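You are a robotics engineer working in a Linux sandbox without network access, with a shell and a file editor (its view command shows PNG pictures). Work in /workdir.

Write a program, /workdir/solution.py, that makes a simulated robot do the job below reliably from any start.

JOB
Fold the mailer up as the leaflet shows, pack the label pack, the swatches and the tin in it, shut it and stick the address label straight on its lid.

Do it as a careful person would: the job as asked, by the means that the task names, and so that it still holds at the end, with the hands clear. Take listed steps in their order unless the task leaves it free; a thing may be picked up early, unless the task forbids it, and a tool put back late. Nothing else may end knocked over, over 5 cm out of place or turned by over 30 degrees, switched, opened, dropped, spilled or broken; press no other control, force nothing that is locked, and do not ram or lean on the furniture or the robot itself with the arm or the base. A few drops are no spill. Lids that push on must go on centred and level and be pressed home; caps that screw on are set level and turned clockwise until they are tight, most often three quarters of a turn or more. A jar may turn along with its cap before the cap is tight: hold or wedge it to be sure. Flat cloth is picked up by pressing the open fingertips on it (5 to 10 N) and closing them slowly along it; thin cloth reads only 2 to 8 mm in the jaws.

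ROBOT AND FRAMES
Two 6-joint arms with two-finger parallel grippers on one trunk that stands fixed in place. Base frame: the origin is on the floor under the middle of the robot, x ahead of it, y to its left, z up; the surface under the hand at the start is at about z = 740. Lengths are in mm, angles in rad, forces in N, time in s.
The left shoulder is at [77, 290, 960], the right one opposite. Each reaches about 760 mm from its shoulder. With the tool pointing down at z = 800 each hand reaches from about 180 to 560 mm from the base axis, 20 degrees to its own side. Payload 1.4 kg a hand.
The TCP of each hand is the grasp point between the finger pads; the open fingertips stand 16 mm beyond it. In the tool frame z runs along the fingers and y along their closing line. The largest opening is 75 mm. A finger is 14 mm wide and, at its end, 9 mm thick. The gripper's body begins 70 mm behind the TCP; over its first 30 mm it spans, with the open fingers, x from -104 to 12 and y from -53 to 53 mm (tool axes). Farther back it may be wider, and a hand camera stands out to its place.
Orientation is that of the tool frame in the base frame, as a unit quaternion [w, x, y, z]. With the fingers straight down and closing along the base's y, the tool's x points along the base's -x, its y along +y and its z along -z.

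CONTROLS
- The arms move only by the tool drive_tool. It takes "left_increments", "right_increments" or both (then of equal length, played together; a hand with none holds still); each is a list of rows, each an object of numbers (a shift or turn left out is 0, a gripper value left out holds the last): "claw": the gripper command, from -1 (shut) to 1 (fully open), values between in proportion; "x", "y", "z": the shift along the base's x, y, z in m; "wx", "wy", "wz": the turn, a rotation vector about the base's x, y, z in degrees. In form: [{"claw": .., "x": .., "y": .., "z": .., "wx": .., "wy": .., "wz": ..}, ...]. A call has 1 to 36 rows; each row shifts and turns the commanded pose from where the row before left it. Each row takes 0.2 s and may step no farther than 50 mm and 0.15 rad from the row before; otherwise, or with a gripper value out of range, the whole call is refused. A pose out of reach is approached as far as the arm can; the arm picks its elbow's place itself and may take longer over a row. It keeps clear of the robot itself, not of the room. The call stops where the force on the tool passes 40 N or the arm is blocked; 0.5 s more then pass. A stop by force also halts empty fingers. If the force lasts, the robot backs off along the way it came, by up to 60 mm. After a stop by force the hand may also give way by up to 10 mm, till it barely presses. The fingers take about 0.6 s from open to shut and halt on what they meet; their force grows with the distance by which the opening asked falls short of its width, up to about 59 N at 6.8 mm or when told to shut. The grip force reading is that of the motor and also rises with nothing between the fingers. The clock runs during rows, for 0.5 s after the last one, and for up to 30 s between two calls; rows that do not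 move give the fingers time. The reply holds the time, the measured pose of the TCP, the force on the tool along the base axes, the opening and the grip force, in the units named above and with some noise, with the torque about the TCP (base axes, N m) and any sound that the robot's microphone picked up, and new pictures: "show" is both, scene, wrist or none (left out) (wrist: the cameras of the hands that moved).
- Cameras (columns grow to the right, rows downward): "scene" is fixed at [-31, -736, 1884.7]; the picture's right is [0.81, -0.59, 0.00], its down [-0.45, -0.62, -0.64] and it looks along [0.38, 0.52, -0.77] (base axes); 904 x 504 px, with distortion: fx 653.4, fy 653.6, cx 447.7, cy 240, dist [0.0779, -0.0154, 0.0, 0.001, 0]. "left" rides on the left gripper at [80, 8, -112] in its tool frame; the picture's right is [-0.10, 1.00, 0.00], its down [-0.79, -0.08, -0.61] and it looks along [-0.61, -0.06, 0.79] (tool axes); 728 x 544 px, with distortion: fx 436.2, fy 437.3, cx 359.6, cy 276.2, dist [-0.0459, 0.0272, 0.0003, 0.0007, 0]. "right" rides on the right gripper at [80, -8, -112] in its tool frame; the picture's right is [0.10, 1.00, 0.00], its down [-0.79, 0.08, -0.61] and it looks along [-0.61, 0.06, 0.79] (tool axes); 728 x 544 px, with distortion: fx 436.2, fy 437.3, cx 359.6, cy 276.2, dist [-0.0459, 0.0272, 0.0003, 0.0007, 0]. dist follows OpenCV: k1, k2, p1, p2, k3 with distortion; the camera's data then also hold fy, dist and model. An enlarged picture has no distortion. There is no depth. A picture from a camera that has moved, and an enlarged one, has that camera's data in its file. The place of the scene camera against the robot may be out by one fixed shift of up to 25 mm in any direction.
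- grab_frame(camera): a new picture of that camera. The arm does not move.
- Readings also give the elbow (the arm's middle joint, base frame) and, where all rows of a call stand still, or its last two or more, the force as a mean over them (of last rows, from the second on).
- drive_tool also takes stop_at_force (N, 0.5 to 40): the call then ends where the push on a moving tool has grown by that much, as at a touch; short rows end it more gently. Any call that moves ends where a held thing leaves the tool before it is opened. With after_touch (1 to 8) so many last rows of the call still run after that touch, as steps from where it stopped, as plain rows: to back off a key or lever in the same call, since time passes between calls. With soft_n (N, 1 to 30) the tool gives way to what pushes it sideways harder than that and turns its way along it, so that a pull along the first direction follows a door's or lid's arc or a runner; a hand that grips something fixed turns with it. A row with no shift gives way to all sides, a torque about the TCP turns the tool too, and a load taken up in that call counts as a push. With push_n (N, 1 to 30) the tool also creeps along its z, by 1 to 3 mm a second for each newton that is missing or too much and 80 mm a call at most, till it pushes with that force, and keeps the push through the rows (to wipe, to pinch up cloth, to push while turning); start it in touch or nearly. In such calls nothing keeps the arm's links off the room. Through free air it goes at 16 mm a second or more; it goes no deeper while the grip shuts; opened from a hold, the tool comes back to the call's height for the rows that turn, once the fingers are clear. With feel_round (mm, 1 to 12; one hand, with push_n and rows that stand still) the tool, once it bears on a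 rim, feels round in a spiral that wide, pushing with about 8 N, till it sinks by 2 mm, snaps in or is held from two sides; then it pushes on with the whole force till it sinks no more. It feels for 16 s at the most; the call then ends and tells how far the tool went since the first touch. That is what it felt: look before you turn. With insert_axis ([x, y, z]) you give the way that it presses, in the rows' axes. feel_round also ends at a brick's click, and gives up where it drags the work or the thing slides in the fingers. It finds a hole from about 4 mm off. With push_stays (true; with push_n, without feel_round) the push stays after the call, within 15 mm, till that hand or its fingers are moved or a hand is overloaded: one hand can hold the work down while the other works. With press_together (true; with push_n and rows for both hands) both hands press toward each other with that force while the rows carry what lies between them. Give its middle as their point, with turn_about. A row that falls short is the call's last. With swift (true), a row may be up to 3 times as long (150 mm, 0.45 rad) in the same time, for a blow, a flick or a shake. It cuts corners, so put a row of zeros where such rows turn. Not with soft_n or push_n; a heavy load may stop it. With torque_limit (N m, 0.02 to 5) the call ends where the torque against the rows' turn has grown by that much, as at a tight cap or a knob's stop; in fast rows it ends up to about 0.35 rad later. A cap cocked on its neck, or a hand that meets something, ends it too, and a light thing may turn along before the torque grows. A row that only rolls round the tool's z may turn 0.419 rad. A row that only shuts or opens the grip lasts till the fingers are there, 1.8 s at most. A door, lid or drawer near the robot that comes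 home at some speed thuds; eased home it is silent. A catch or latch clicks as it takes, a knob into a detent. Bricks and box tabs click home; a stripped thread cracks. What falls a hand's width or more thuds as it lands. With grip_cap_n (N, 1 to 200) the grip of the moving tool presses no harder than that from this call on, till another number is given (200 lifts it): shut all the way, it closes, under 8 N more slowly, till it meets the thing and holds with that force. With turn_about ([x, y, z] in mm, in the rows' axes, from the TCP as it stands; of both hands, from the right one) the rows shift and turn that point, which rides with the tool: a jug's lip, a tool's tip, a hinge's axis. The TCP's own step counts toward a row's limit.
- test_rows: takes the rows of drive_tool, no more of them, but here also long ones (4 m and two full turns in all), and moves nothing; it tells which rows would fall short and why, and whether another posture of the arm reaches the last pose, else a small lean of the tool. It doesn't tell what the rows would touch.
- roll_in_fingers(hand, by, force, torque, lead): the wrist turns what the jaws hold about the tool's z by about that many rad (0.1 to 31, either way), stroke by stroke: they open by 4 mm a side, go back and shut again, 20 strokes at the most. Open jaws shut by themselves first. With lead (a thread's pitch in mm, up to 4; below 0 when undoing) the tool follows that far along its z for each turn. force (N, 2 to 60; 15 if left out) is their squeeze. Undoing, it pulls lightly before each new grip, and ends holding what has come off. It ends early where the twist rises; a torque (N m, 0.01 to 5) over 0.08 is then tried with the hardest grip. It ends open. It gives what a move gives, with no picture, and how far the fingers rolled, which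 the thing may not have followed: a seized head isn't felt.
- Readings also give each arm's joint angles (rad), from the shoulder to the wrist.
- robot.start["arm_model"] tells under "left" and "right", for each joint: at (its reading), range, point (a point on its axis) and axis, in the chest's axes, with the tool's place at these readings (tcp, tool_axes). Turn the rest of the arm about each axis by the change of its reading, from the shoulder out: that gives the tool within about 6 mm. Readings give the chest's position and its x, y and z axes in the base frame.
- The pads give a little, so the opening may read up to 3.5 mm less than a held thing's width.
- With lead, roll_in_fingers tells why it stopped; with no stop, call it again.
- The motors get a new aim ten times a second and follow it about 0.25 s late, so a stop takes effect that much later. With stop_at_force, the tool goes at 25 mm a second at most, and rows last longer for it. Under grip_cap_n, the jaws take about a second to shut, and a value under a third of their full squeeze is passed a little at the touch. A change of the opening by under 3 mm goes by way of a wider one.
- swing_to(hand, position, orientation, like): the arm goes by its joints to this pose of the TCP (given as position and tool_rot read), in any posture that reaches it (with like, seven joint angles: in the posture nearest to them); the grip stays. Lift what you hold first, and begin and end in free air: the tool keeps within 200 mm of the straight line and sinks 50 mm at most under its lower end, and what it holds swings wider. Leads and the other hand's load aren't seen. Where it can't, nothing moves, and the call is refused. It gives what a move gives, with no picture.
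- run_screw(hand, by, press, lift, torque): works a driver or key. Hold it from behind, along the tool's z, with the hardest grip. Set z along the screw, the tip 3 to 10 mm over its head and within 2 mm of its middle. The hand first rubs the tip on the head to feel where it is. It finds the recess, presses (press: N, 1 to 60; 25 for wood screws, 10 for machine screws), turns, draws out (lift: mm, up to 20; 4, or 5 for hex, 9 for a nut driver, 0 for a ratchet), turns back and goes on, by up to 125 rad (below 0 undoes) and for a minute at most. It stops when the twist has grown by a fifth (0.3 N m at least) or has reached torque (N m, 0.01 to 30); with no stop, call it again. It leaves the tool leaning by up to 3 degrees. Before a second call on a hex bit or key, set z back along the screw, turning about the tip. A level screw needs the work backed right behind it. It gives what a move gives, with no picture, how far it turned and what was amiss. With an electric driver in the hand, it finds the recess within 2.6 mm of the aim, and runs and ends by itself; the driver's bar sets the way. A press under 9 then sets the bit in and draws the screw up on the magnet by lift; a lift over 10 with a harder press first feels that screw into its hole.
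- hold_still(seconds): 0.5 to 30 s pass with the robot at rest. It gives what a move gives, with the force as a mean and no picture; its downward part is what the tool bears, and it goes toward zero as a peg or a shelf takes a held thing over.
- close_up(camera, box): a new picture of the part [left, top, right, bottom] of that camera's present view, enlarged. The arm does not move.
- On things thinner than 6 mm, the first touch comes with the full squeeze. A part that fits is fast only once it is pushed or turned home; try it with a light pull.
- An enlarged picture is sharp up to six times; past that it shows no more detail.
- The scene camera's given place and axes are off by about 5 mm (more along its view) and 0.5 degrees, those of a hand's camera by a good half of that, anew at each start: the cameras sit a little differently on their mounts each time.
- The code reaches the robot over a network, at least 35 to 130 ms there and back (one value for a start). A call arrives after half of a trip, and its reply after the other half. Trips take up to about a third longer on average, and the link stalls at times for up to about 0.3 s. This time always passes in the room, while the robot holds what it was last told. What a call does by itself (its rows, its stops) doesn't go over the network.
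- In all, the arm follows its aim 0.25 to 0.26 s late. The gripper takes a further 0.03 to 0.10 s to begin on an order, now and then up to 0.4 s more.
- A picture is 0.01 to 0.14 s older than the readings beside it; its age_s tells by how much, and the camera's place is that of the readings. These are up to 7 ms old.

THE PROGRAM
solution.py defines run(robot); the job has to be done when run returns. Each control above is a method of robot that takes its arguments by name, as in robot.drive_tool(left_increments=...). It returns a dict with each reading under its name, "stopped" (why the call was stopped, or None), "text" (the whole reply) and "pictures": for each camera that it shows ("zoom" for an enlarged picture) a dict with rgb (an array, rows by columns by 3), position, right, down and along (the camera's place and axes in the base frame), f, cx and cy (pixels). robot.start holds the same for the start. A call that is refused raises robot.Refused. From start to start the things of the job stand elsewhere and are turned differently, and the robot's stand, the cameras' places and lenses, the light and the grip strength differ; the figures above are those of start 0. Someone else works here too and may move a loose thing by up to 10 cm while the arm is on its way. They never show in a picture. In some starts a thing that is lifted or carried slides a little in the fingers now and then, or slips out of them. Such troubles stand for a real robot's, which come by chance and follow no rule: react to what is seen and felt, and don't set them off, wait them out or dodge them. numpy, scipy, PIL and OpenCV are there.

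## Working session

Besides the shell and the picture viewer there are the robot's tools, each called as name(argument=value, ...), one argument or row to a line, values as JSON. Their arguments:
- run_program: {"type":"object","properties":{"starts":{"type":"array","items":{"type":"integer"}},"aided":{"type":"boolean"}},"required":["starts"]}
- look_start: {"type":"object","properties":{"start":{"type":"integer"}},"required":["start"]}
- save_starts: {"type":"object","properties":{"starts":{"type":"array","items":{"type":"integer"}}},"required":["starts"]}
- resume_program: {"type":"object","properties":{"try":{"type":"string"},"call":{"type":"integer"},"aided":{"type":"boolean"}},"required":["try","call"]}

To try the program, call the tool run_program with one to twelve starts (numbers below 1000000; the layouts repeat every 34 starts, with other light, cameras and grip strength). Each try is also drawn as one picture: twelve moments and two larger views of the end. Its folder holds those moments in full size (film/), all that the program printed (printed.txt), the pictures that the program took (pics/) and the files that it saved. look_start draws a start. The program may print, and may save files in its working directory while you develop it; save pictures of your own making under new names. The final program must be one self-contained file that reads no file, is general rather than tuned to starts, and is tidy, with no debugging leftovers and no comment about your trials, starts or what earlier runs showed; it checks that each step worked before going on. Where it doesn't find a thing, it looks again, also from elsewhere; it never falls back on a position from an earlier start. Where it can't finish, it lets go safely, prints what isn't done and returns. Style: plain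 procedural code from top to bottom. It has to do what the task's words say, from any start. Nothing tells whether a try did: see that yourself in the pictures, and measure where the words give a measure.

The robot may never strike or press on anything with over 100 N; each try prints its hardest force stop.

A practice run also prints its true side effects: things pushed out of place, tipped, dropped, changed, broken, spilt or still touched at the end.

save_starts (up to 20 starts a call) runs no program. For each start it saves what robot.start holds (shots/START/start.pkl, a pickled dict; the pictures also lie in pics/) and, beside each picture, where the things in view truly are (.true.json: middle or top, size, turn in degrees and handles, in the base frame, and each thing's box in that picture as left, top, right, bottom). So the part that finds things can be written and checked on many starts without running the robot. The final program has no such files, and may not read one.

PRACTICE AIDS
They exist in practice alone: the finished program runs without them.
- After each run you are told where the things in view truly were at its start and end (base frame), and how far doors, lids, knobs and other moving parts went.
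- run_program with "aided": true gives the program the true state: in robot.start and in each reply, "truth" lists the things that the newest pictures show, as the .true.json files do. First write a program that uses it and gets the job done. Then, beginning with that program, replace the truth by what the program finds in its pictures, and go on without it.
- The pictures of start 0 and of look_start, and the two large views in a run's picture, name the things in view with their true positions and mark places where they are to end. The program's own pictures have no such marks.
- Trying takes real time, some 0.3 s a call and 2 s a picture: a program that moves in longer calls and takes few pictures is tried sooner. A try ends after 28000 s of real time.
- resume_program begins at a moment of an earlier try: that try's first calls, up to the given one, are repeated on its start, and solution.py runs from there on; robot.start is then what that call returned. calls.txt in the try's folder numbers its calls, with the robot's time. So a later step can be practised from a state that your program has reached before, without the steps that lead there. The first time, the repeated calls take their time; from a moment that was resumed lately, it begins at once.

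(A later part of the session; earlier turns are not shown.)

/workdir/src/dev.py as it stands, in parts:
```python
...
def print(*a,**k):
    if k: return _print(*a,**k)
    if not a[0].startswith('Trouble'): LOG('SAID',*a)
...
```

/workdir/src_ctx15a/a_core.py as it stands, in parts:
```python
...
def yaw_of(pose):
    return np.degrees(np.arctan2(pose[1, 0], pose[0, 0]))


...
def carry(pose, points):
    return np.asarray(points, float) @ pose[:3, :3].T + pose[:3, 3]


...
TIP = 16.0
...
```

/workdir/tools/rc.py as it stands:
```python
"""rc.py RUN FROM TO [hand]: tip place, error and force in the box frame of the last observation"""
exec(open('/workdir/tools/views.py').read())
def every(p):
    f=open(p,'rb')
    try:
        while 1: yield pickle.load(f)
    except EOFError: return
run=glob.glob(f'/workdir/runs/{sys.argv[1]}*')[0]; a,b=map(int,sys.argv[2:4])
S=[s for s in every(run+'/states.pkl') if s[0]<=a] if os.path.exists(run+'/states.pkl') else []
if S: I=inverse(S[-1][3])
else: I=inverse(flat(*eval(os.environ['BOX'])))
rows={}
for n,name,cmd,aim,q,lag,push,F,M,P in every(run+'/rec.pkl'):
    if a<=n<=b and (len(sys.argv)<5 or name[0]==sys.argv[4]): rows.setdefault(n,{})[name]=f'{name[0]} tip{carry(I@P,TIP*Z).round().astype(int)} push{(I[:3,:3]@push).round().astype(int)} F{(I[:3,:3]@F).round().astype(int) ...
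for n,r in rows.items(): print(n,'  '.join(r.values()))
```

```bash
cd /workdir; ./sl 098_start98 170 340 230; python3 -W ignore tools/rc.py 098_start98 205 222 r;  python3 -W ignore tools/rc.py 098_start98 262 276 r; python3 -W ignore tools/rc.py 098_start98 310 324 r; ls runs/098_start98 runs/098_start98/pics | head -80
```

```text
[172 308s] over164  r:tip[ 62.9 -14.1  17.5] err[ 0.9 -9.  -2.7] F[-4.2 -9.2 22.3] w0 F=156 box=[378, 50, 741],0,t0
[178 317s] ==> (372,49,0) sh0.98 front:85 fe-:-32 fe+:-28
[190 342s] ==> (421,1,-86) sh0.93
[202 359s] ==> (413,1,-85) sh0.94
[214 376s] ==> (413,2,-87) sh0.92
[218 384s]    ~ stops so far: 1
[218 384s]    ~ stopped (right hand): the arm was blocked (hand on something outside); the commanded pose is now the measured one
[219 385s] TROUBLE pinch_side (1,) the arm was stopped: it could not go on
[226 393s] ==> (414,1,-88) sh0.96
[240 430s] ==> (411,2,-88) sh0.97 OFF[-0.  -2.5] 0.2 t0
[251 446s] ==> (409,1,-88) sh0.97 OFF[ 0.5 -2.6] 0.8 t0
[268 467s] ==> (399,-1,-90) sh0.98
[273 482s]    ~ stops so far: 2, the hardest at 42 N
[273 482s]    ~ stopped in row 3 (right hand): the force on the tool passed its limit at 42 N (the readings are from after the stop); the commanded pose is now the measured one
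[275 483s] TROUBLE pinch_side (1,) the arm was stopped: stopped in row 3 (right hand): the force on the tool passed its limit at 42 N (the readin
[282 492s] ==> (400,-1,-90) sh0.97 t+:5!1
[293 530s] ==> (399,-1,-90) sh0.98 t+:5!1
[304 546s] ==> (398,-0,-90) sh0.98 t+:5!1
[316 563s] ==> (403,-29,-94) sh0.96 t+:5!1
[321 577s]    ~ stopped in row 3 (right hand): the force on the tool passed its limit at 42 N (the readings are from after the stop); the commanded pose is now the measured one
[323 579s] TROUBLE pinch_side (1,) the arm was stopped: stopped in row 3 (right hand): the force on the tool passed its limit at 42 N (the readin
[330 587s] ==> (404,-29,-94) sh0.95
[335 620s]    ~ stopped in row 3 (right hand): the force on the tool passed its limit at 42 N (the readings are from after the stop); the commanded pose is now the measured one
[337 622s] TROUBLE pinch_side (1,) the arm was stopped: stopped in row 3 (right hand): the force on the tool passed its limit at 42 N (the readin
205 r tip[ 276 -102  210] push[0 0 0] F[0 2 0] w75.1
206 r tip[ 276 -102  210] push[0 0 0] F[0 1 0] w75.1
207 r tip[ 276 -103  210] push[0 0 0] F[0 1 1] w75.1
208 r tip[ 276 -103  210] push[0 0 0] F[0 1 0] w75.1
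209 r tip[ 276 -103  210] push[0 0 0] F[0 0 0] w75.1
210 r tip[ 275 -103  210] push[0 0 0] F[0 1 0] w75.1
211 r tip[ 275 -103  210] push[0 0 0] F[0 1 1] w75.1
212 r tip[ 275 -103  210] push[0 0 0] F[-1  0  0] w75.1
215 r tip[196  -9  71] push[0 0 0] F[ 0 -4  0] w75.1
216 r tip[198  -4  59] push[0 0 0] F[-3 -2 27] w74.7
217 r tip[199  -8  51] push[  0   0 -12] F[-6 -5 37] w74.7
218 r tip[198  -4  60] push[  0   0 -12] F[-3  1  7] w74.9
219 r tip[198  -4  61] push[  0   0 -12] F[-1  0  4] w74.5
220 r tip[198  -4  61] push[0 0 0] F[-1 -1  2] w74.5
221 r tip[198  -4  61] push[0 0 0] F[ 0 -1  1] w74.6
222 r tip[195  -2 175] push[0 0 0] F[ 2  0 -1] w74.6
262 r tip[279 -79 211] push[0 0 0] F[0 1 1] w74.6
263 r tip[279 -79 211] push[0 0 0] F[0 1 0] w74.6
264 r tip[279 -79 211] push[0 0 0] F[1 2 0] w74.6
265 r tip[279 -79 211] push[0 0 0] F[0 1 0] w74.6
266 r tip[279 -79 211] push[0 0 0] F[0 1 0] w74.6
269 r tip[198 -16  71] push[0 0 0] F[ 2 -2 -1] w74.6
270 r tip[202 -15  42] push[0 0 0] F[-2 -3 18] w74.5
271 r tip[204 -17  35] push[  0   0 -12] F[-4 -7 33] w74.4
272 r tip[242 -18  36] push[  0   0 -12] F[ 3 -8 34] w0.7
273 r tip[246 -15  44] push[  0   0 -22] F[-1  1  6] w0.0
274 r tip[246 -15  44] push[  0   0 -22] F[-2  2  7] w0.0
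275 r tip[246 -15  44] push[  0   0 -22] F[0 0 3] w0.0
276 r tip[246 -15  44] push[0 0 0] F[ 1 -1  2] w0.0
310 r tip[280 -59 211] push[0 0 0] F[0 0 0] w75.1
311 r tip[280 -59 211] push[0 0 0] F[0 1 1] w75.1
312 r tip[280 -59 211] push[0 0 0] F[0 2 1] w75.1
313 r tip[280 -59 211] push[0 0 0] F[0 1 0] w75.1
314 r tip[280 -59 211] push[0 0 0] F[-1  1  0] w75.1
317 r tip[224 -11  71] push[0 0 0] F[ 0 -3  0] w75.1
318 r tip[227  -9  42] push[0 0 0] F[-3 -4 22] w74.7
319 r tip[230 -12  34] push[  0   0 -12] F[-6 -7 34] w74.7
320 r tip[267 -14  33] push[  0   0 -12] F[ 1 -6 34] w0.0
321 r tip[268 -10  42] push[  0   0 -22] F[-1  2  7] w2.3
322 r tip[269 -10  42] push[  0   0 -22] F[-1  2  6] w2.3
323 r tip[269 -11  43] push[  0   0 -22] F[ 0 -1  4] w2.2
324 r tip[269 -11  43] push[0 0 0] F[-1  0  4] w2.2
runs/098_start98:
calls.txt
film
film.png
job.pkl
log.txt
pics
printed.txt
rec.pkl
solution.py
start.pkl
states.pkl
views.pkl

runs/098_start98/pics:
000_left.json
000_left.png
000_right.json
000_right.png
000_scene.json
000_scene.png
006_left.json
006_left.png
007_right.json
007_right.png
011_left.json
011_left.png
012_right.json
012_right.png
016_left.json
016_left.png
017_right.json
017_right.png
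020_left.json
020_left.png
021_right.json
021_right.png
025_left.json
025_left.png
026_right.json
026_right.png
030_left.json
030_left.png
031_right.json
031_right.png
035_left.json
035_left.png
036_right.json
036_right.png
040_left.json
040_left.png
041_right.json
041_right.png
045_left.json
045_left.png
046_right.json
046_right.png
050_left.json
050_left.png
051_right.json
051_right.png
055_left.json
055_left.png
056_right.json
056_right.png
060_left.json
060_left.png
061_right.json
061_right.png
065_left.json
065_left.png
078_left.json
078_left.png
082_left.json
082_left.png
083_right.json
083_right.png
086_left.json
086_left.png
099_left.json
```

```bash
cd /workdir; cat src/c_act.py
```

```text
# ---------------------------------------------------------------- holding and folding

SURVEY = [(310, 440, 950, -50, -5, 0), (310, 260, 950, 50, 5, 0), (440, 290, 1040, 10, 25, 0),
          (330, 190, 1000, -40, 15, 0)]
CLOSE = [(330, 105, 860, 60, -15, 40), (370, 100, 880, 40, -30, 10), (380, 185, 860, -10, 30, -30),
         (360, 200, 880, -60, 40, 35), (410, 160, 850, -70, 45, -35), (290, 170, 890, -140, -10, 0)]
BULK = [(85, 0, -120), (-44, 0, -167)] + [(x, y, -75) for x in (-104, 10) for y in (-53, 53)]
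TRUNK = [(170, 485, 850)] + [(170, 485, 1100)] * 5
REST = (340, 280, 950, -62, 30, 0)
ELSEWHERE = [(0, 0, 0, 0, 0, 0), (35, 15, 20, 15, 0, 0), (15, 50, 0, 12, 0, 0)]


def viewpoint(arm, x, y, z, heading, back, aside):
    """A pose to look from, given for the left hand and mirrored for the right one."""
    heading *= arm.side
    return hand((x, y * arm.side, z), heading, carry(turn(Z, heading), (-back, aside * arm.side, 0)))


def look_from(job, place, *arms):
    swing(job, *(item for arm in arms for item in (arm, viewpoint(arm, *place))))
    return look(job, *arms)


def rest_pose(arm):
    return viewpoint(arm, *REST)


def loose_creases(job):
    """The angles of the creases that can still move: a locked side wall holds its ears, the front and the back."""
    def is_loose(name):
        if name in ("front", "back"):
            return not job.locked
        return name in ("lid", "tuck") or name[0] == "wing" or name[1] not in job.locked

    return {name: job.angles[name] for name in FOLDS if is_loose(name)}


def observe(job, expected=None):
    """Look at the mailer with the free hands. The creases for which an angle is expected have just been worked."""
    free = [arm for arm in job.arms if not arm.push.any()]
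    for arm in free:
        arm.opening = 75
    views = look_from(job, REST, *free)
    fits = [fit_mailer(views, job.box, job.angles, expected or {})]
    if fits[0][2] < 0.6:
        views += look_from(job, SURVEY[3], *free)
        look_from(job, REST, *free)
        fits += [fit_mailer(views, box, job.angles, {**loose_creases(job), **(expected or {})})
                 for box in (job.box, fits[0][0])]
    box, angles, share = max(fits, key=lambda fit: fit[2])
    CHECK(job,box,angles,share,expected)
    if share < 0.35:
        raise Trouble("the mailer could not be made out")
    job.box, job.angles = box, angles


def set_down(job, arm, goal):
    move(job, arm, [shift(z=15) @ goal, point(shift(z=1) @ goal, speed=35), point(shift(z=1) @ goal, 75),
                    point(shift(z=2) @ goal), shift(z=25) @ goal, goal @ shift(z=-75)])
    arm.taken_from = None


def put_back(job, arm):
    """Bring a carried thing back to where it lay."""
    move(job, arm, shift(z=max(0, TABLE + 125 - arm.goal[2, 3])) @ arm.goal)
    swing(job, arm, shift(z=105) @ arm.taken_from)
    set_down(job, arm, arm.taken_from)


def withdraw(job):
    """Set down or let go of whatever the hands hold, and lift them clear."""
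    for arm in job.arms:
        take_over(job, arm)
    for arm in job.arms:
        for back in (35, 0):
            try:
                if arm.taken_from is not None and arm.width > 30:
                    put_back(job, arm)
                elif arm.goal[2, 3] < TABLE + 190:
                    away = arm.goal @ shift(z=-back)
                    move(job, arm, [point(arm.goal, min(75, arm.width + 18)), point(arm.goal), shift(z=10) @ away,
                                    shift(z=80) @ away], grip_cap_n=200)
                break
            except (Trouble, job.robot.Refused):
                take_over(job, arm)
        arm.taken_from = None


def go_above(job, arm, pose, opening, height):
    """Bring a hand through free air to just over a pose. A hand that rests near there makes way."""
    other = job.arms[arm.side > 0]
    if np.allclose(other.goal, rest_pose(other)) and pose[1, 3] * other.side > 20:
        swing(job, other, viewpoint(other, *SURVEY[0]))
    arm.opening = opening
    swing(job, arm, shift(z=height) @ pose)


def press_down(job, force, *pairs, within=None):
    """Set fingertips gently on the card or the table and keep pressing: press_down(job, force, arm, pose, ...)."""
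    pairs = list(zip(pairs[0::2], pairs[1::2]))
    move(job, *(item for arm, pose in pairs for item in (
        arm, [shift(z=22) @ pose, point(shift(z=8) @ pose, speed=40)])), within=within)
    move(job, *(item for arm, pose in pairs for item in (
        arm, [point(pose, speed=20), point(pose, push=-min(3, force / 2) * Z), point(pose, push=-force * Z)])))


def let_up(job, arm, height=70):
    move(job, arm, [point(arm.goal, push=arm.push / 3), point(arm.goal), shift(z=height) @ arm.goal])


def room_of(arm, path):
    """How far the joints stay from their limits, the elbow from straight and the hand from the trunk."""
    ways = [as_point(way) for way in path]
    joints, room = posture(arm, ways[0].pose), np.inf
    for way in ways:
        joints, short = solve(arm, way.pose, joints)
        spare = np.minimum(joints - arm.limits[:, 0] - [0, 0, 0.6, 0, 0, 0], arm.limits[:, 1] - joints)
        commanded = chain(arm, joints + strain(arm, joints, way.push))[0]
        trunk = (np.abs(carry(commanded, BULK)) - TRUNK).max(1).min()
        room = min(room, trunk / 150, spare.min() if short < 1 else -0.7 - short / 100)
    return room


def within_reach(arm, make_path, leans=(0, 10, 20, 28, 36)):
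    """The path for the least of these leans that leaves the joints enough room."""
    paths = [make_path(lean) for lean in leans]
    return paths[int(np.argmax([min(room_of(arm, path), 0.2) for path in paths]))]


def wrist_heading(arm, place):
    """The heading of the hand at a place when its wrist is not rolled."""
    away = np.asarray(place)[:2] - arm.points[0][:2]
    return np.degrees(np.arctan2(away[1], away[0]))


def reaching(arm, place, going=np.zeros(3)):
    """A hand that points down at a place, leaning toward its shoulder as far as its reach asks.
    If it is to slide that way, it also leans so that the fingertips trail the wrist."""
    away = np.r_[np.asarray(place)[:2] - arm.points[0][:2], 0]
    inward, sideways = -unit(away), np.cross(Z, unit(away))
    lean = max(np.interp(np.linalg.norm(away), [440, 520, 590, 660], [0.01, 15, 30, 44]), 18 * going @ inward)
    return hand(place, wrist_heading(arm, place), inward * lean + sideways * 8 * (going @ sideways))


def on_table(pose, opening=0.0, height=0.0):
    """The pose raised or lowered till the lowest corner of the fingertips is at this height."""
    corners = carry(pose, [(x, y * (opening / 2 + 6.5), TIP) for x in (-7, 7) for y in (-1, 1)])
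    return shift(z=TABLE + height - corners[:, 2].min()) @ pose


def slide_blank(job, move_by, turn_by, force=10, speed=75, radius=118):
    """One stroke of two fingertips that press on the flat blank. The card follows only in part."""
    middle = carry(job.box, MIDDLE)
    count = int(max(abs(turn_by) / 12, np.linalg.norm(move_by) / 40)) + 1
    starts, paths = [], []
    for arm in job.arms:
        places = np.array([middle + np.r_[move_by, 0] * part
                           + carry(turn(Z, turn_by * (part - 0.5)), arm.side * radius * Y)
                           for part in np.arange(count + 1) / count])
        ways = [unit(step) for step in np.gradient(places, axis=0)]
        poses = [on_table(reaching(arm, place, way), 0, CARD + 1) for place, way in zip(places, ways)]
        starts += [arm, poses[0]]
        pushes = [force * (0.5 * way - Z) for way in ways]
        paths += [arm, [point(poses[0], push=(pushes[0] - force * Z) / 2), point(poses[0], push=pushes[0])]
                  + [point(pose, push=push) for pose, push in zip(poses[1:], pushes[1:])]
                  + [point(poses[-1], push=-force * Z), point(poses[-1], push=-force / 3 * Z), point(poses[-1]),
                     shift(z=50) @ poses[-1]]]
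        arm.opening = 0
    swing(job, *(shift(z=50) @ item if k % 2 else item for k, item in enumerate(starts)))
    try:
        press_down(job, force, *starts)
        move(job, *paths, speed=speed)
    except Stopped:
        LOG('slide stopped')
        move(job, *(item for arm in job.arms for item in (arm, shift(z=50) @ arm.goal)))


def bring_blank(job, goal):
    for _ in range(10):
        turn_by = wrap(yaw_of(goal) - yaw_of(job.box))
        move_by = (carry(goal, MIDDLE) - carry(job.box, MIDDLE))[:2]
        if abs(turn_by) < 4 and np.linalg.norm(move_by) < 12:
            return
        stroke = np.clip(turn_by / 0.68, -72, 72)
        slide_blank(job, move_by * 1.1, stroke)
        job.box = shift(*move_by) @ job.box @ turn(Z, 0.66 * stroke, MIDDLE)
        observe(job)
```

```bash
cd /workdir; ls runs/098_start98/film; cat src/c_plan.py; ls runs/098_start98/pics | grep png | tr '\n' ' ' | cut -c1-3000 | tail -c 1800
```

```text
00_0s.png
01_28s.png
02_62s.png
03_108s.png
04_158s.png
05_200s.png
06_276s.png
07_327s.png
08_463s.png
09_576s.png
10_777s.png
11_816s.png
# ---------------------------------------------------------------- where to work

PACKED = {"label pack": SimpleNamespace(hand=0, down=-40, final=(-42, 14), heading=90, lean=27),
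          "swatches": SimpleNamespace(hand=0, down=22, final=(1, 14), heading=90, lean=27),
          "tin": SimpleNamespace(hand=1, down=53, final=(53, 5), heading=180, lean=0)}
RIM = edge_points([OUTLINE], 0, 14)[0]
HANDS_AT_SIDES = np.array([(side * x, y, 0) for side in (-1, 1)
                           for x, y in ((324, -7), (324, 50), (324, 111), (313, -70), (252, 189))])
HANDS_AT_EARS = np.array([(-125, -110, 0), (125, -110, 0)])
HAND_AT_FRONT = np.array([(x, -222, 0) for x in (50, 90, 130, 170)])


def distances(mask):
    """Each cell's distance from a mask, negative within it."""
    outside, inside = (cv2.distanceTransform(part.astype(np.uint8), cv2.DIST_L2, 5) for part in (~mask, mask))
    return (outside - inside) * STEP


def value_at(plan, points):
    cells = plan_cell(points, STEP)
    return plan[np.clip(cells[..., 1], 0, plan.shape[0] - 1), np.clip(cells[..., 0], 0, plan.shape[1] - 1)]


def covered(poses, outline):
    mask = np.zeros(floor_plan(STEP).shape[:2], np.uint8)
    for pose in poses:
        cv2.fillPoly(mask, [plan_cell(carry(pose, np.c_[outline, np.zeros(len(outline))]), STEP)], 1)
    return mask > 0


def rectangle(half_width, near, far):
    return np.array([(-half_width, near), (half_width, near), (half_width, far), (-half_width, far)])


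def plan_places(job, views):
    """Choose three places clear of all that stands on the table: to fold the front wall, to fold the
    sides, and to pack and shut the mailer."""
    table, job.edge = map_table(job, views)
    plan = floor_plan(STEP)
    loose = np.array([job.things[name][:3, 3] for name in PACKED])
    blocked = (table == 0) & (plan[..., 0] > job.edge + 40)
    blocked &= np.linalg.norm(plan[:, :, None] - loose, axis=-1).min(-1) > 68
    blocked = cv2.morphologyEx(blocked.astype(np.uint8), cv2.MORPH_OPEN, np.ones((5, 5), np.uint8)) > 0
    job.clearance = distances(blocked | covered([job.things["address label"]], rectangle(65, -30, 90)))

    def cost(poses, points, margin):
        points = np.vstack([carry(pose, points) for pose in poses])
        return np.max(np.maximum(margin - value_at(job.clearance, points), 0))

    def sweep(first):
        turned = flat(*carry(first, MIDDLE)[:2], yaw_of(job.box) + np.clip(
            wrap(yaw_of(first) - yaw_of(job.box)), -45, 45)) @ shift(*-MIDDLE)
        return course(job.box, turned)[1:] + course(turned, first, count=12)

    def cost_of_sides(place):
        x, y, yaw = place
        nearest = carry(flat(*place), HANDS_AT_EARS)[:, 0].min()
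        return (cost([flat(*place)], np.vstack([RIM, HANDS_AT_SIDES]), 22)
                + 2 * max(0, job.edge + 72 - x) + 1.5 * max(0, 252 - nearest)
                + abs(x - 390) / 10 + abs(y + 15) / 15 + abs(yaw + 94) / 2)

    def cost_of_front(choice):
        first, bulge = choice
        knocks = (cost([first], np.vstack([RIM, HAND_AT_FRONT * (first[0, 0], 1, 0)]), 25)
                  + 0.5 * cost(sweep(first), RIM, 20) + cost(course(first, job.second, bulge, 13), RIM, 15))
        return (knocks + 2 * max(0, job.edge + 75 - first[0, 3]) + abs(wrap(yaw_of(first) - yaw_of(job.box))) / 7
                + bulge / 10 + np.linalg.norm(carry(first, MIDDLE)[:2] - (400, 0)) / 12)

    job.second = flat(*min(((x, y, yaw) for x in range(365, 416, 10) for y in range(-70, 71, 10)
                            for yaw in (-100, -94, -88, -82)), key=cost_of_sides))
    job.first, job.bulge = min(((flat(x, y, yaw) @ shift(*-MIDDLE), bulge) for x in range(370, 441, 15)
                                for y in range(-80, 81, 20) for yaw in (0, 180) for bulge in (0, 25, 50)),
                               key=cost_of_front)
    job.third = flat(np.clip(job.edge + 64, 385, 405), 0, -90)
    job.swept = distances(covered(sweep(job.first) + course(job.first, job.second, job.bulge, 13), OUTLINE)
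                          | covered([job.second], rectangle(262, -20, 50))
                          | covered([job.third], rectangle(195, -60, 200)))
    sideways = [pose[1, 3] for pose in job.things.values()]
    job.sides = min(-335, *sideways), max(335, *sideways)


def parking_spot(job, arm, name):
    """A place on the table within easy reach, away from the mailer's way and from the other things."""
    plan = floor_plan(STEP)
    reach = np.linalg.norm(plan[..., :2] - arm.points[0][:2], axis=-1)
    others = np.min([np.linalg.norm(plan - job.things[other][:3, 3], axis=-1) for other in PACKED if other != name], 0)
    room = np.minimum.reduce([job.swept - 45, job.clearance - 75, others - 85, np.full(reach.shape, 40)])
    allowed = ((abs(reach - 365) < 90) & (plan[..., 0] > max(330, job.edge + 50)) & (plan[..., 1] * arm.side > 0)
               & (plan[..., 1] > job.sides[0]) & (plan[..., 1] < job.sides[1]))
    worth = room - np.linalg.norm(plan - job.things[name][:3, 3], axis=-1) / 40
    return plan[allowed][np.argmax(worth[allowed])]


000_left.png 000_right.png 000_scene.png 006_left.png 007_right.png 011_left.png 012_right.png 016_left.png 017_right.png 020_left.png 021_right.png 025_left.png 026_right.png 030_left.png 031_right.png 035_left.png 036_right.png 040_left.png 041_right.png 045_left.png 046_right.png 050_left.png 051_right.png 055_left.png 056_right.png 060_left.png 061_right.png 065_left.png 078_left.png 082_left.png 083_right.png 086_left.png 099_left.png 103_left.png 104_right.png 107_left.png 111_left.png 122_left.png 126_left.png 127_right.png 136_left.png 137_right.png 145_left.png 146_right.png 158_left.png 159_right.png 171_left.png 172_right.png 183_scene.png 185_scene.png 190_left.png 191_right.png 202_scene.png 207_left.png 208_right.png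 220_left.png 221_right.png 233_left.png 234_right.png 246_left.png 247_right.png 259_left.png 260_right.png 274_left.png 275_right.png 286_left.png 287_right.png 304_left.png 305_right.png 319_left.png 320_right.png 331_left.png 332_right.png 343_left.png 344_right.png 355_left.png 356_right.png 370_left.png 371_right.png 385_left.png 386_right.png 400_left.png 401_right.png 415_left.png 416_right.png 430_left.png 431_right.png 445_left.png 446_right.png 449_scene.png 
```

View /workdir/runs/098_start98/film.png

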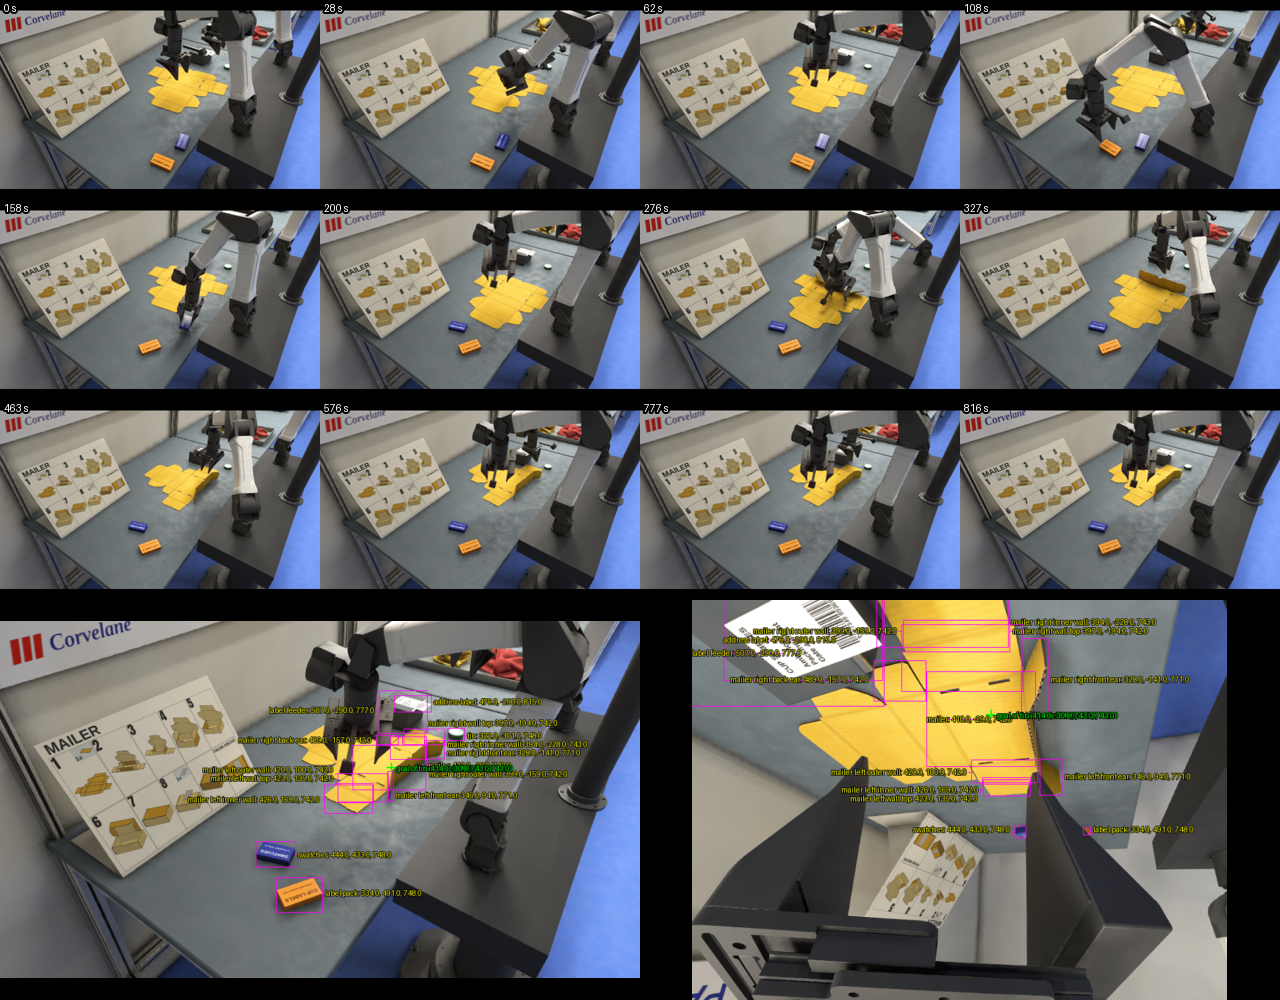

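```bash
cd /workdir; python3 -W ignore - <<'E'
exec(open('/workdir/tools/views.py').read())
def every(p):
    f=open(p,'rb')
    try:
        while 1: yield pickle.load(f)
    except EOFError: return
np.set_printoptions(precision=2,suppress=True,linewidth=150)
for n,name,cmd,aim,q,lag,push,F,M,P in every('runs/098_start98/rec.pkl'):
    if name[0]=='r' and n in (215,216,217,269,270,271,272,317,318,319,320):
        print(n,carry(P,TIP*Z).round(),'z',P[:3,2],'x',P[:3,0],'q',q,'F',F,'M',M)
import cv2
ims=[cv2.imread('runs/098_start98/film/09_576s.png'),cv2.imread('runs/098_start98/film/10_777s.png')]
print(ims[0].shape)
cv2.imwrite('v/a.png',np.vstack([cv2.resize(i[:i.shape[0]*2//3,i.shape[1]//3:],None,fx=2,fy=2) for i in ims]))
E
grep -i "feeder" shots/30/*.true.json shots/30/pics/*scene.true.json 2>/dev/null | head -3 | cut -c1-300; python3 - <<'E'
import json,glob
for f in glob.glob('/workdir/shots/30/**/*scene*.true.json',recursive=True):
    d=json.load(open(f))
    for t in (d if isinstance(d,list) else d.get('things',d)):
        if 'mailer ' not in str(t)[:40]: print(str(t)[:260])
E
```

```text
215 [ 421. -195.  811.] z [-0.01  0.05 -1.  ] x [-1.   -0.07  0.  ] q [0.21 0.69 1.52 0.94 1.46 0.2 ] F [-3.6 -0.5 -0.2] M [0.   0.08 0.  ]
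216 [ 426. -196.  799.] z [ 0.03  0.01 -1.  ] x [-1.   -0.04 -0.03] q [0.22 0.7  1.54 0.88 1.51 0.24] F [-1.9  2.8 26.6] M [-1.21 -0.46 -0.01]
217 [ 423. -198.  791.] z [ 0.02 -0.03 -1.  ] x [-1.   -0.04 -0.02] q [0.24 0.72 1.55 0.87 1.55 0.25] F [-5.1  5.4 37.3] M [-1.66 -0.75 -0.1 ]
269 [ 399. -198.  811.] z [-0.    0.06 -1.  ] x [-1.   -0.02  0.  ] q [0.21 0.61 1.66 0.88 1.46 0.24] F [-2.4 -1.8 -0.6] M [0.02 0.08 0.  ]
270 [ 401. -201.  782.] z [ 0.02  0.01 -1.  ] x [-1.    0.01 -0.02] q [0.22 0.66 1.7  0.78 1.51 0.29] F [-3.1  2.2 18.5] M [-0.96 -0.86  0.01]
271 [ 399. -203.  775.] z [ 0.01 -0.03 -1.  ] x [-1.    0.01 -0.01] q [0.23 0.67 1.71 0.77 1.55 0.3 ] F [-6.9  3.3 32.9] M [-1.44 -1.62 -0.19]
272 [ 398. -242.  776.] z [ 0.02 -0.2  -0.98] x [-1.    0.01 -0.02] q [0.22 0.67 1.71 0.79 1.71 0.28] F [-7.5 -2.8 34.3] M [-0.13 -1.82 -0.15]
317 [ 387. -225.  811.] z [-0.    0.06 -1.  ] x [-1.    0.05  0.01] q [0.14 0.55 1.75 0.84 1.46 0.25] F [-3.1  0.  -0.3] M [0.   0.02 0.01]
318 [ 390. -228.  782.] z [ 0.02  0.01 -1.  ] x [-1.    0.09 -0.02] q [0.15 0.6  1.8  0.74 1.51 0.29] F [-3.6  3.  22.5] M [-1.29 -0.93 -0.06]
319 [ 386. -230.  774.] z [ 0.01 -0.04 -1.  ] x [-1.    0.09 -0.01] q [0.17 0.62 1.81 0.73 1.56 0.31] F [-7.3  5.8 34.2] M [-1.83 -1.46 -0.17]
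320 [ 384. -267.  773.] z [ 0.   -0.2  -0.98] x [-1.    0.08 -0.02] q [0.15 0.63 1.81 0.75 1.71 0.29] F [-5.9 -1.1 33.9] M [-0.4  -1.54 -0.02]
(400, 640, 3)
{'name': 'mailer', 'centre': [466.0, -32.0, 741.0], 'size': [196.0, 118.0, 3.0], 'yaw': 9.0, 'tilt': 0, 'foot_top_z': [740.0, 743.0], 'box': [389, 117, 504, 165]}
{'name': 'label pack', 'centre': [253.0, 518.0, 748.0], 'size': [80.0, 45.0, 16.0], 'yaw': 10.0, 'tilt': 0, 'foot_top_z': [740.0, 756.0], 'box': [461, 406, 529, 452]}
{'name': 'swatches', 'centre': [242.0, 392.0, 748.0], 'size': [75.0, 42.0, 17.0], 'yaw': -77.0, 'tilt': 0, 'foot_top_z': [740.0, 757.0], 'box': [508, 322, 542, 376]}
{'name': 'tin', 'centre': [322.0, -301.0, 748.0], 'size': [49.0, 49.0, 17.0], 'yaw': 101.0, 'tilt': 0, 'foot_top_z': [740.0, 757.0], 'box': [539, 62, 564, 81]}
{'name': 'address label', 'centre': [476.0, -290.0, 815.0], 'size': [60.0, 105.0, 0.0], 'yaw': -90.0, 'tilt': 0, 'foot_top_z': [814.0, 816.0], 'box': [479, 25, 507, 43]}
```

View /workdir/v/a.png

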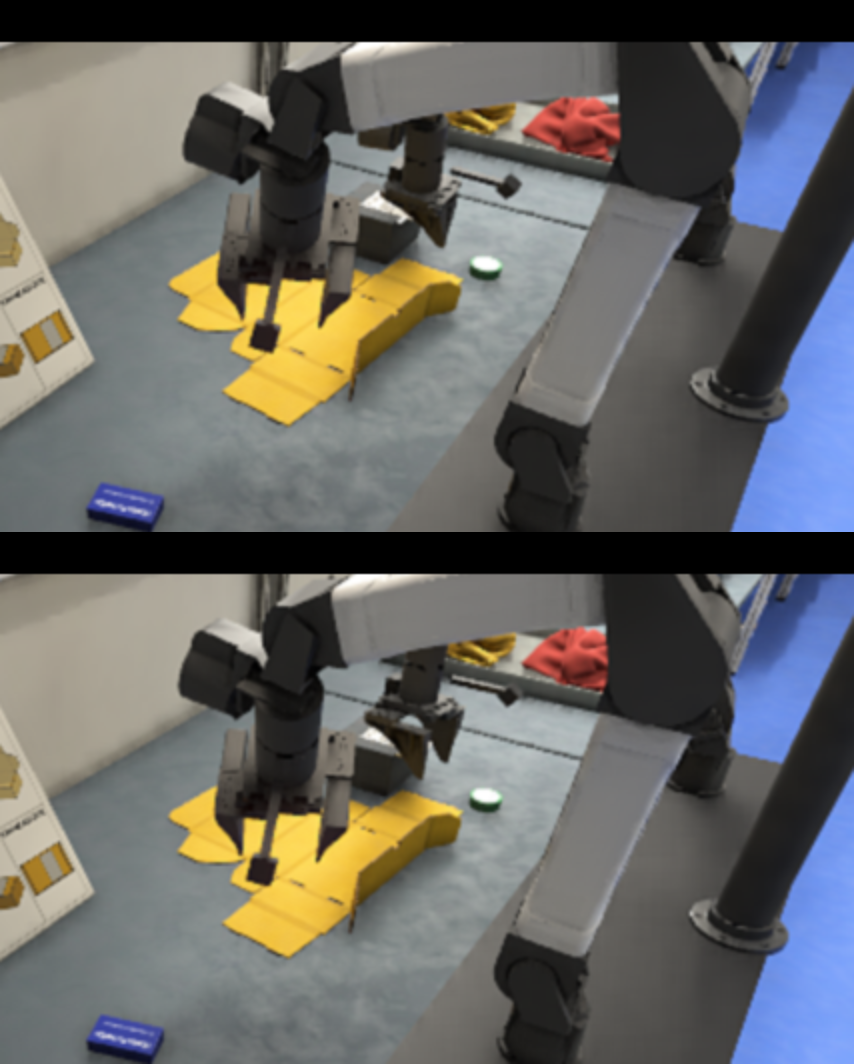

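```bash
cd /workdir; cat dr; cat tools/dry.py 2>/dev/null | head -150; ls tools v | tr '\n' ' '
```

```text
#!/bin/bash
cd /workdir; export OMP_NUM_THREADS=1
for n in "$@"; do (JOB=/workdir/v/job$n.pkl python3 -W ignore tools/dry.py $n 2>&1 | grep -E '!!|EXC|time|rror|Trouble' | sed 's/STAGES.//' | tail -12 > /tmp/dr$n.txt) & done; wait
for n in "$@"; do echo "# $n"; cat /tmp/dr$n.txt; done
"""Kinematic dry run of solution.py: reach, joint limits, table and hand-hand clearance."""
import sys,pickle,json,os,copy,numpy as np
from scipy.spatial import cKDTree
s=int(sys.argv[1]) if len(sys.argv)>1 else 7
G={'__name__':'sol'};exec(compile(open('/workdir/solution.py').read(),'solution.py','exec'),G);globals().update({k:v for k,v in G.items() if not k.startswith('__')})
st=pickle.load(open(f'/workdir/shots/{s}/start.pkl','rb'))
st['truth']=json.load(open(f'/workdir/shots/{s}/pics/000_scene.true.json'))['things']
def cloud(a,q,w):
    T,ax,pt=chain(a,q);P=[]
    for b in gripper_blocks(w):
        for i in range(len(b)):
            for j in range(i): P.append(np.linspace(b[i],b[j],7))
    P=[np.c_[carry(T,np.vstack(P)),np.zeros(sum(map(len,P)))]]
    def cap(p,q,r): P.append(np.c_[np.linspace(p,q,10),np.full(10,r)])
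    cap(carry(T,[-44,0,-110]),carry(T,[-44,0,-175]),30);cap(carry(T,[0,0,-120]),carry(T,[80,0,-120]),8);cap(carry(T,[82,0,-120]),carry(T,[83,0,-120]),20)
    wc=carry(T,[-44,0,-167]);o=unit(np.cross(ax[3],unit(pt[3]-wc)));o*=np.sign(o@(pt[4]-wc))
    cap(wc,wc+o*62,35);cap(wc,pt[3],38);cap(pt[3],pt[2]+Z*40,40);cap(pt[2],pt[1],42)
    return np.vstack(P)
FEED=None
if 'JOB' in os.environ: FEED=inverse(pickle.load(open(os.environ['JOB'],'rb'))['things']['address label']@shift(0,30,-75))
class Mock:
    class Refused(Exception): pass
    def __init__(m):
        m.start=st;m.a={h:make_arm(st,h) for h in HANDS};m.q={h:m.a[h].zero.copy() for h in HANDS};m.c={h:m.a[h].zero.copy() for h in HANDS};m.T={h:m.a[h].tool.copy() for h in HANDS};m.w={h:75. for h in HANDS};m.t=0;m.n=0;m.hist=[]
    def rep(m,**k):
        r={'stopped':None,'text':'','time':m.t,'pictures':{}}
        for h in HANDS:
            T=chain(m.a[h],m.q[h])[0];x,y,z,w=Rotation.from_matrix(T[:3,:3]).as_quat()
            r.update({h+'_position':list(T[:3,3]),h+'_tool_rot':[w,x,y,z],h+'_joint angles':list(np.insert(m.q[h],2,0)),h+'_width':max(m.w[h],2),h+'_wrist_force':[0,0,0],h+'_grasp_force':0,h+'_moment':[0,0,0]})
        r.update(k);return r
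    def sync(m):
        job=G.get('DRYJOB')
        if job:
            for a in job.arms: m.q[a.name]=a.joints.copy();m.c[a.name]=a.command.copy();m.T[a.name]=chain(a,a.command)[0];m.w[a.name]=a.opening
            G['DRYJOB']=None
    def swing_to(m,hand,position,orientation): m.sync();m.T[hand]=chain(m.a[hand],m.q[hand])[0];return m.rep()
    def drive_tool(m,**k):
        import traceback;fn='/'.join(f.name for f in traceback.extract_stack() if f.name not in('<module>','run','move','send','g','drive_tool','swing','work','attempt','fold'));m.sync();n=len(k.get('left_increments') or k.get('right_increments'));dm=999;zm=999;lim=''
        for i in range(n):
            for h in HANDS:
                if h+'_increments' in k:
                    r=k[h+'_increments'][i];T=m.T[h];m.T[h]=T=frame(rotation(np.radians([r['wx'],r['wy'],r['wz']]))@T[:3,:3],T[:3,3]+1000*np.array([r['x'],r['y'],r['z']]));m.w[h]=(r['claw']+1)*37.5
                    m.c[h],e=solve(m.a[h],T,m.c[h]);m.q[h]=np.clip(m.q[h],m.c[h]-FRICTION[1],m.c[h]+FRICTION[0])
                    mg=np.minimum(m.c[h]-m.a[h].limits[:,0],m.a[h].limits[:,1]-m.c[h]);mg[2]=min(m.c[h][2]-0.35,3.05-m.c[h][2])
                    if mg.min()<0.08: lim=f' LIMIT {h} j{mg.argmin()+1} {mg.min():.2f}'
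            m.t+=.2
            if i%2==0 or i==n-1:
                A,B=[cloud(m.a[h],m.q[h],m.w[h]) for h in HANDS]
                A2,B2=A[::3],B[::3];D=(np.linalg.norm(A2[:,None,:3]-B2[None,:,:3],axis=2)-A2[:,None,3]-B2[None,:,3]);d=D.min()
                if d<dm: dm=d;ij=np.unravel_index(D.argmin(),D.shape);wh=' '.join(str(np.round(carry(inverse(chain(m.a[h],m.q[h])[0]),C[k,:3])).astype(int)) for h,C,k in zip(HANDS,(A2,B2),ij))
                for h,C in zip(HANDS,(A,B)):
                    body=np.linalg.norm(C[:,:3]-chain(m.a[h],m.q[h])[0][:3,3],axis=1)>50
                    zm=min(zm,(C[body,2]-C[body,3]).min()-740)
                    pl=((C[:,0]-C[:,3]<140)&(C[:,2]-C[:,3]<905)&(C[:,2]+C[:,3]>850))[:-10]
                    if pl.any(): lim+=' PLATE'
                    tr=(np.abs(carry(chain(m.a[h],m.c[h])[0],BULK))-TRUNK).max(1).min()
                    if tr<16: lim=f' TRUNK {h} {tr:.0f}'
                    if FEED is not None and 'peel' not in fn:
                        Q=np.abs(carry(FEED,C[:,:3]))-(60,59,75); g=(np.linalg.norm(np.maximum(Q,0),axis=1)-C[:,3]).min()
                        if g<12: lim=f' FEEDER {h} {g:.0f}'
        m.t+=.6
        if dm<24 or (zm<8 and 'pinch_up' not in fn) or lim: G['LOG'](f'!! {fn} hands {dm:.0f} {wh if dm<24 else str()} table {zm:.0f}{lim[:30]}')
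        return m.rep()
    def hold_still(m,**k): return m.rep()
    def grab_frame(m,camera): return {'text':'','pictures':{camera:dict(st['pictures'][camera],rgb=st['pictures'][camera]['rgb']*0)}}
    def close_up(m,camera,box): return {'text':'','pictures':{'zoom':dict(st['pictures'][camera],rgb=st['pictures'][camera]['rgb']*0)}}
os.makedirs(f'/tmp/dry{s}',exist_ok=True);os.chdir(f'/tmp/dry{s}');os.system(f'rm -f /tmp/dry{s}/*')
G['DRY']=True;G['STIFFNESS']=STIFFNESS*float(os.environ.get('HARD',1e6))
m=Mock()
try: G['run'](m)
finally:
    os.system("grep '!!' log.txt | cut -c1-150 | tail -30; tail -1 log.txt | cut -c1-60");print('time',round(m.t))
tools: a1.py a2.py a3.py a4.py a5.py a6.py domain.py dry.py ed.py est.py fchk.py feas.py geo.py geo2.py grasps.py hang.py lay.py moved.py opt.py outline.py overview.py plan.py poses.py rc.py reach.py rec.py regress.py sheet.py surv.py testest.py top.py unused.py views.py  v: a.png b.png cal_079_start30.pkl cal_080_start10.pkl cal_080_start12.pkl cal_080_start13.pkl cal_080_start22.pkl cal_080_start4.pkl cal_095_start75.pkl inside.pkl job10.pkl job11.pkl job12.pkl job13.pkl job16.pkl job2.pkl job20.pkl job22.pkl job25.pkl job26.pkl job29.pkl job30.pkl job4.pkl job7.pkl job75.pkl job8.pkl job9.pkl rect.png regress.pkl res.pkl sc0.png sc12.png sc18.png sc24.png sc30.png sc6.png 
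```

```bash
cd /workdir; python3 - <<'E'
import json,glob
for s in range(34):
    got={}
    for f in glob.glob(f'/workdir/shots/{s}/**/*.true.json',recursive=True):
        d=json.load(open(f))
        for t in (d if isinstance(d,list) else d.get('things',d)):
            got[t['name']]=t
    if s==0: print(list(got)); print(got.get('label feeder'))
    l=got.get('address label'); fd=got.get('label feeder')
    print(s, l and (l['centre'][:2],l['yaw']), fd and (fd['centre'],fd['size'],fd['yaw']))
E
```

```text
['mailer', 'label pack', 'mailer inside', 'swatches', 'tin', 'address label', 'mailer right lid wing', 'mailer right back ear', 'mailer lid', 'mailer tuck flap', 'mailer back wall', 'mailer right outer wall', 'mailer right front ear', 'mailer right wall top', 'mailer right inner wall', 'mailer left lid wing']
None
0 ([615.0, -348.0], -60.0) None
1 ([593.0, -404.0], -112.0) None
2 ([499.0, -375.0], -55.0) None
3 ([486.0, -433.0], -78.0) None
4 ([476.0, -306.0], -66.0) ([503.0, -294.0, 777.0], [120.0, 118.0, 75.0], -66.0)
5 None None
6 ([563.0, -402.0], -103.0) None
7 ([540.0, -438.0], -63.0) None
8 ([575.0, -426.0], -95.0) None
9 ([394.0, -382.0], -94.0) None
10 ([506.0, -445.0], -80.0) ([536.0, -440.0, 777.0], [120.0, 118.0, 75.0], -80.0)
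11 ([692.0, -259.0], -72.0) None
12 ([640.0, -390.0], -70.0) None
13 ([497.0, -323.0], -114.0) None
14 ([536.0, -476.0], -71.0) None
15 ([644.0, -356.0], -96.0) None
16 ([446.0, -418.0], -73.0) ([475.0, -409.0, 777.0], [120.0, 118.0, 75.0], -73.0)
17 ([642.0, -398.0], -62.0) None
18 ([478.0, -396.0], -112.0) None
19 ([403.0, -494.0], -119.0) ([430.0, -509.0, 777.0], [120.0, 118.0, 75.0], -119.0)
20 ([494.0, -282.0], -104.0) ([524.0, -290.0, 777.0], [120.0, 118.0, 75.0], -104.0)
21 ([616.0, -412.0], -58.0) None
22 ([551.0, -434.0], -93.0) None
23 ([596.0, -376.0], -54.0) None
24 ([619.0, -315.0], -96.0) None
25 ([708.0, -465.0], -65.0) None
26 ([545.0, -348.0], -58.0) None
27 ([564.0, -365.0], -116.0) ([591.0, -378.0, 777.0], [120.0, 118.0, 75.0], -116.0)
28 ([605.0, -352.0], -97.0) None
29 ([494.0, -331.0], -83.0) ([524.0, -327.0, 777.0], [120.0, 118.0, 75.0], -83.0)
30 ([476.0, -290.0], -90.0) None
31 ([679.0, -287.0], -74.0) None
32 ([604.0, -420.0], -79.0) None
33 ([552.0, -441.0], -97.0) None
```

```bash
cd /workdir; cat src/dev.py | sed -n 1,184p | grep -n "DRY" | head -30; cat tools/plan.py; cp runs/098_start98/job.pkl /tmp/job98.pkl; python3 -W ignore - <<'E'
exec(open('/workdir/tools/views.py').read())
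for f in sorted(glob.glob('v/job*.pkl'))+['/tmp/job98.pkl']:
    j=pickle.load(open(f,'rb'))
    p=lambda T:(T[:2,3].round().tolist(),round(yaw_of(T)))
    print(f,p(j['things']['address label']),'edge',j.get('edge'),'first',p(j['first']),'second',p(j['second']), list(j) if '98' in f else '')
E
```

```text
19:SPY=None; DRY=False
75:    if not DRY: _ob(job,expected); TAG=''; return
85:    if DRY: fit_label=lambda v,p,hanging=0:(p,1)
87:    if 'address label' in SPY.truth and not DRY: d=inverse(TPOSE(job,'address label',815))@p; LOG('label vs truth',d[:3,3],round((yaw_of(d)+90)%180-90,1))
91:    if DRY: return
96:    if t and not DRY and 'lid' in T: m=T['mailer']; LOG('   label-goal',carry(inverse(flat(*T['lid']['centre'][:2],m['yaw'])),np.array(t['centre']))-(20,0,0),round((t['yaw']-m['yaw']+90)%180-90,1),np.array(t['foot_top_z'])-740)
101:    if not DRY: ZOOM(job,'spot',job.arms[0],(20,10,70),85)
107:    if not DRY:
119:    if DRY:
130:    TAG='seek '+name; r=True if DRY else _seek(job,arm,name); TAG=''
141:    if DRY: is_inside(job,arm,name)
147:def holds(arm,name): return True if DRY else _ho(arm,name)
149:def lock_side(job,side): return _ls(job,side) or DRY
154:    if SIDEVIEW and not DRY:
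171:    SPY=Spy(robot); MARKS=not DRY and 'truth' in robot.start
175:        if DRY: raise
176:    if not DRY: SPY.grab_frame(camera='scene'); LOG('END',ANG())
183:    if DRY: push_lid(job); observe(job)
exec(open('/workdir/tools/views.py').read())
ims=[]
for run in sys.argv[1:]:
    job=mkjob(run); job.angles={}; job.things={}; V=[mkview(job,r) for r in records(run)[:22]]
    ck=f'/workdir/v/cal_{run}.pkl'
    if os.path.exists(ck):
        job.box,E,job.things=pickle.load(open(ck,'rb'))
        for a,e in zip(job.arms,E): a.error=e
        for v in V: v.camera=camera_of(v)
    else:
        learn_arms(job,V); job.things={n:find_thing(job,V,n) for n in THINGS}; pickle.dump((job.box,[a.error for a in job.arms],job.things),open(ck,'wb'))
    L=job.things['address label']
    if L[:2,1]@(L[:2,3]-job.arms[1].points[0][:2])<0: job.things['address label']=L@turn(Z,180)
    t=time.time(); plan_places(job,V); t=time.time()-t
    pickle.dump({k:v for k,v in job.__dict__.items() if k not in('robot','arms','sightings')},open(f'/workdir/v/job{run.split("start")[1]}.pkl','wb'))
    im=np.full((*job.swept.shape,3),200,np.uint8); im[job.swept<0]=(240,220,150); im[job.clearance<0]=(90,90,90); im[(job.swept<0)&(job.clearance<0)]=(255,0,0); im[job.edge//STEP]=(0,0,255)
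    for P,c in((job.box,(0,0,0)),(job.first,(0,150,0)),(job.second,(200,0,200))): cv2.polylines(im,[plan_cell(carry(P,np.c_[OUTLINE,OUTLINE[:,0]*0]),STEP)],True,c,1)
    o=''
    for n,w in PACKED.items():
        a=job.arms[w.hand]; p=job.things[n][:3,3]; sp=parking_spot(job,a,n); cv2.circle(im,tuple(map(int,plan_cell(p,STEP))),8,(0,0,0),1)
        ok=value_at(job.swept,p)>min(62,value_at(job.swept,sp)-12) and grasp_for(job,a,n,[w.lean])[0] is not None
        if not ok: o+=f' {n[0]}:{value_at(job.swept,p):.0f}->{value_at(job.swept,sp):.0f} lean {grasp_for(job,a,n,(0,15,28,38,45))[1]}'; job.things[n]=flat(*sp[:2],0); cv2.circle(im,tuple(map(int,plan_cell(sp,STEP))),8,(0,120,255),2)
    print(run,f'{t:.1f}s edge',job.edge,'first',job.first[:2,3],round(yaw_of(job.first)),job.bulge,'second',job.second[:2,3],round(yaw_of(job.second)),o)
    im=im[::-1,::-1].copy(); cv2.putText(im,run[9:],(3,15),0,.5,(255,255,255),2); ims.append(im)
sheet(ims,min(len(ims),3),(450,289))
v/job10.pkl ([506.0, -443.0], -83) edge 196 first ([400.0, 25.0], 180) second ([365.0, -30.0], -94) 
v/job11.pkl ([694.0, -253.0], -73) edge 344 first ([430.0, -25.0], 0) second ([415.0, -20.0], -94) 
v/job12.pkl ([635.0, -384.0], -72) edge 288 first ([400.0, -25.0], 0) second ([385.0, -40.0], -94) 
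v/job13.pkl ([497.0, -317.0], -114) edge 240 first ([385.0, 45.0], 180) second ([365.0, 50.0], -94) 
v/job16.pkl ([442.0, -423.0], -75) edge 296 first ([400.0, 25.0], 180) second ([385.0, 10.0], -94) 
v/job2.pkl ([493.0, -382.0], -50) edge 192 first ([400.0, -25.0], 0) second ([365.0, 10.0], -94) 
v/job20.pkl ([500.0, -281.0], -106) edge 300 first ([385.0, 35.0], 0) second ([395.0, 70.0], -100) 
v/job22.pkl ([555.0, -445.0], -109) edge 296 first ([400.0, 25.0], 180) second ([385.0, -20.0], -94) 
v/job25.pkl ([709.0, -459.0], -67) edge 344 first ([430.0, -65.0], 0) second ([415.0, -20.0], -94) 
v/job26.pkl ([548.0, -338.0], -58) edge 200 first ([400.0, 25.0], 180) second ([365.0, 30.0], -94) 
v/job29.pkl ([515.0, -319.0], -88) edge 256 first ([385.0, 45.0], 180) second ([375.0, 40.0], -94) 
v/job30.pkl ([473.0, -289.0], -95) edge 192 first ([400.0, 35.0], 0) second ([375.0, 70.0], -100) 
v/job4.pkl ([481.0, -303.0], -72) edge 248 first ([400.0, 85.0], 180) second ([365.0, 70.0], -100) 
v/job7.pkl ([541.0, -434.0], -63) edge 196 first ([370.0, -55.0], 180) second ([365.0, -70.0], -88) 
v/job75.pkl ([541.0, -434.0], -63) edge 196 first ([370.0, -55.0], 180) second ([365.0, -70.0], -88) 
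v/job8.pkl ([572.0, -424.0], -97) edge 196 first ([385.0, 25.0], 180) second ([365.0, -70.0], -100) 
v/job9.pkl ([392.0, -376.0], -93) edge 192 first ([400.0, 25.0], 180) second ([385.0, 40.0], -94) 
/tmp/job98.pkl ([476.0, -288.0], -95) edge 196 first ([370.0, 55.0], 0) second ([405.0, -30.0], -94) ['arms', 'angles', 'things', 'clicks', 'locked', 'packed', 'roll', 'labelled', 'clearance', 'scene', 'box', 'edge', 'second', 'first', 'bulge', 'third', 'swept', 'sides', 'D']
```

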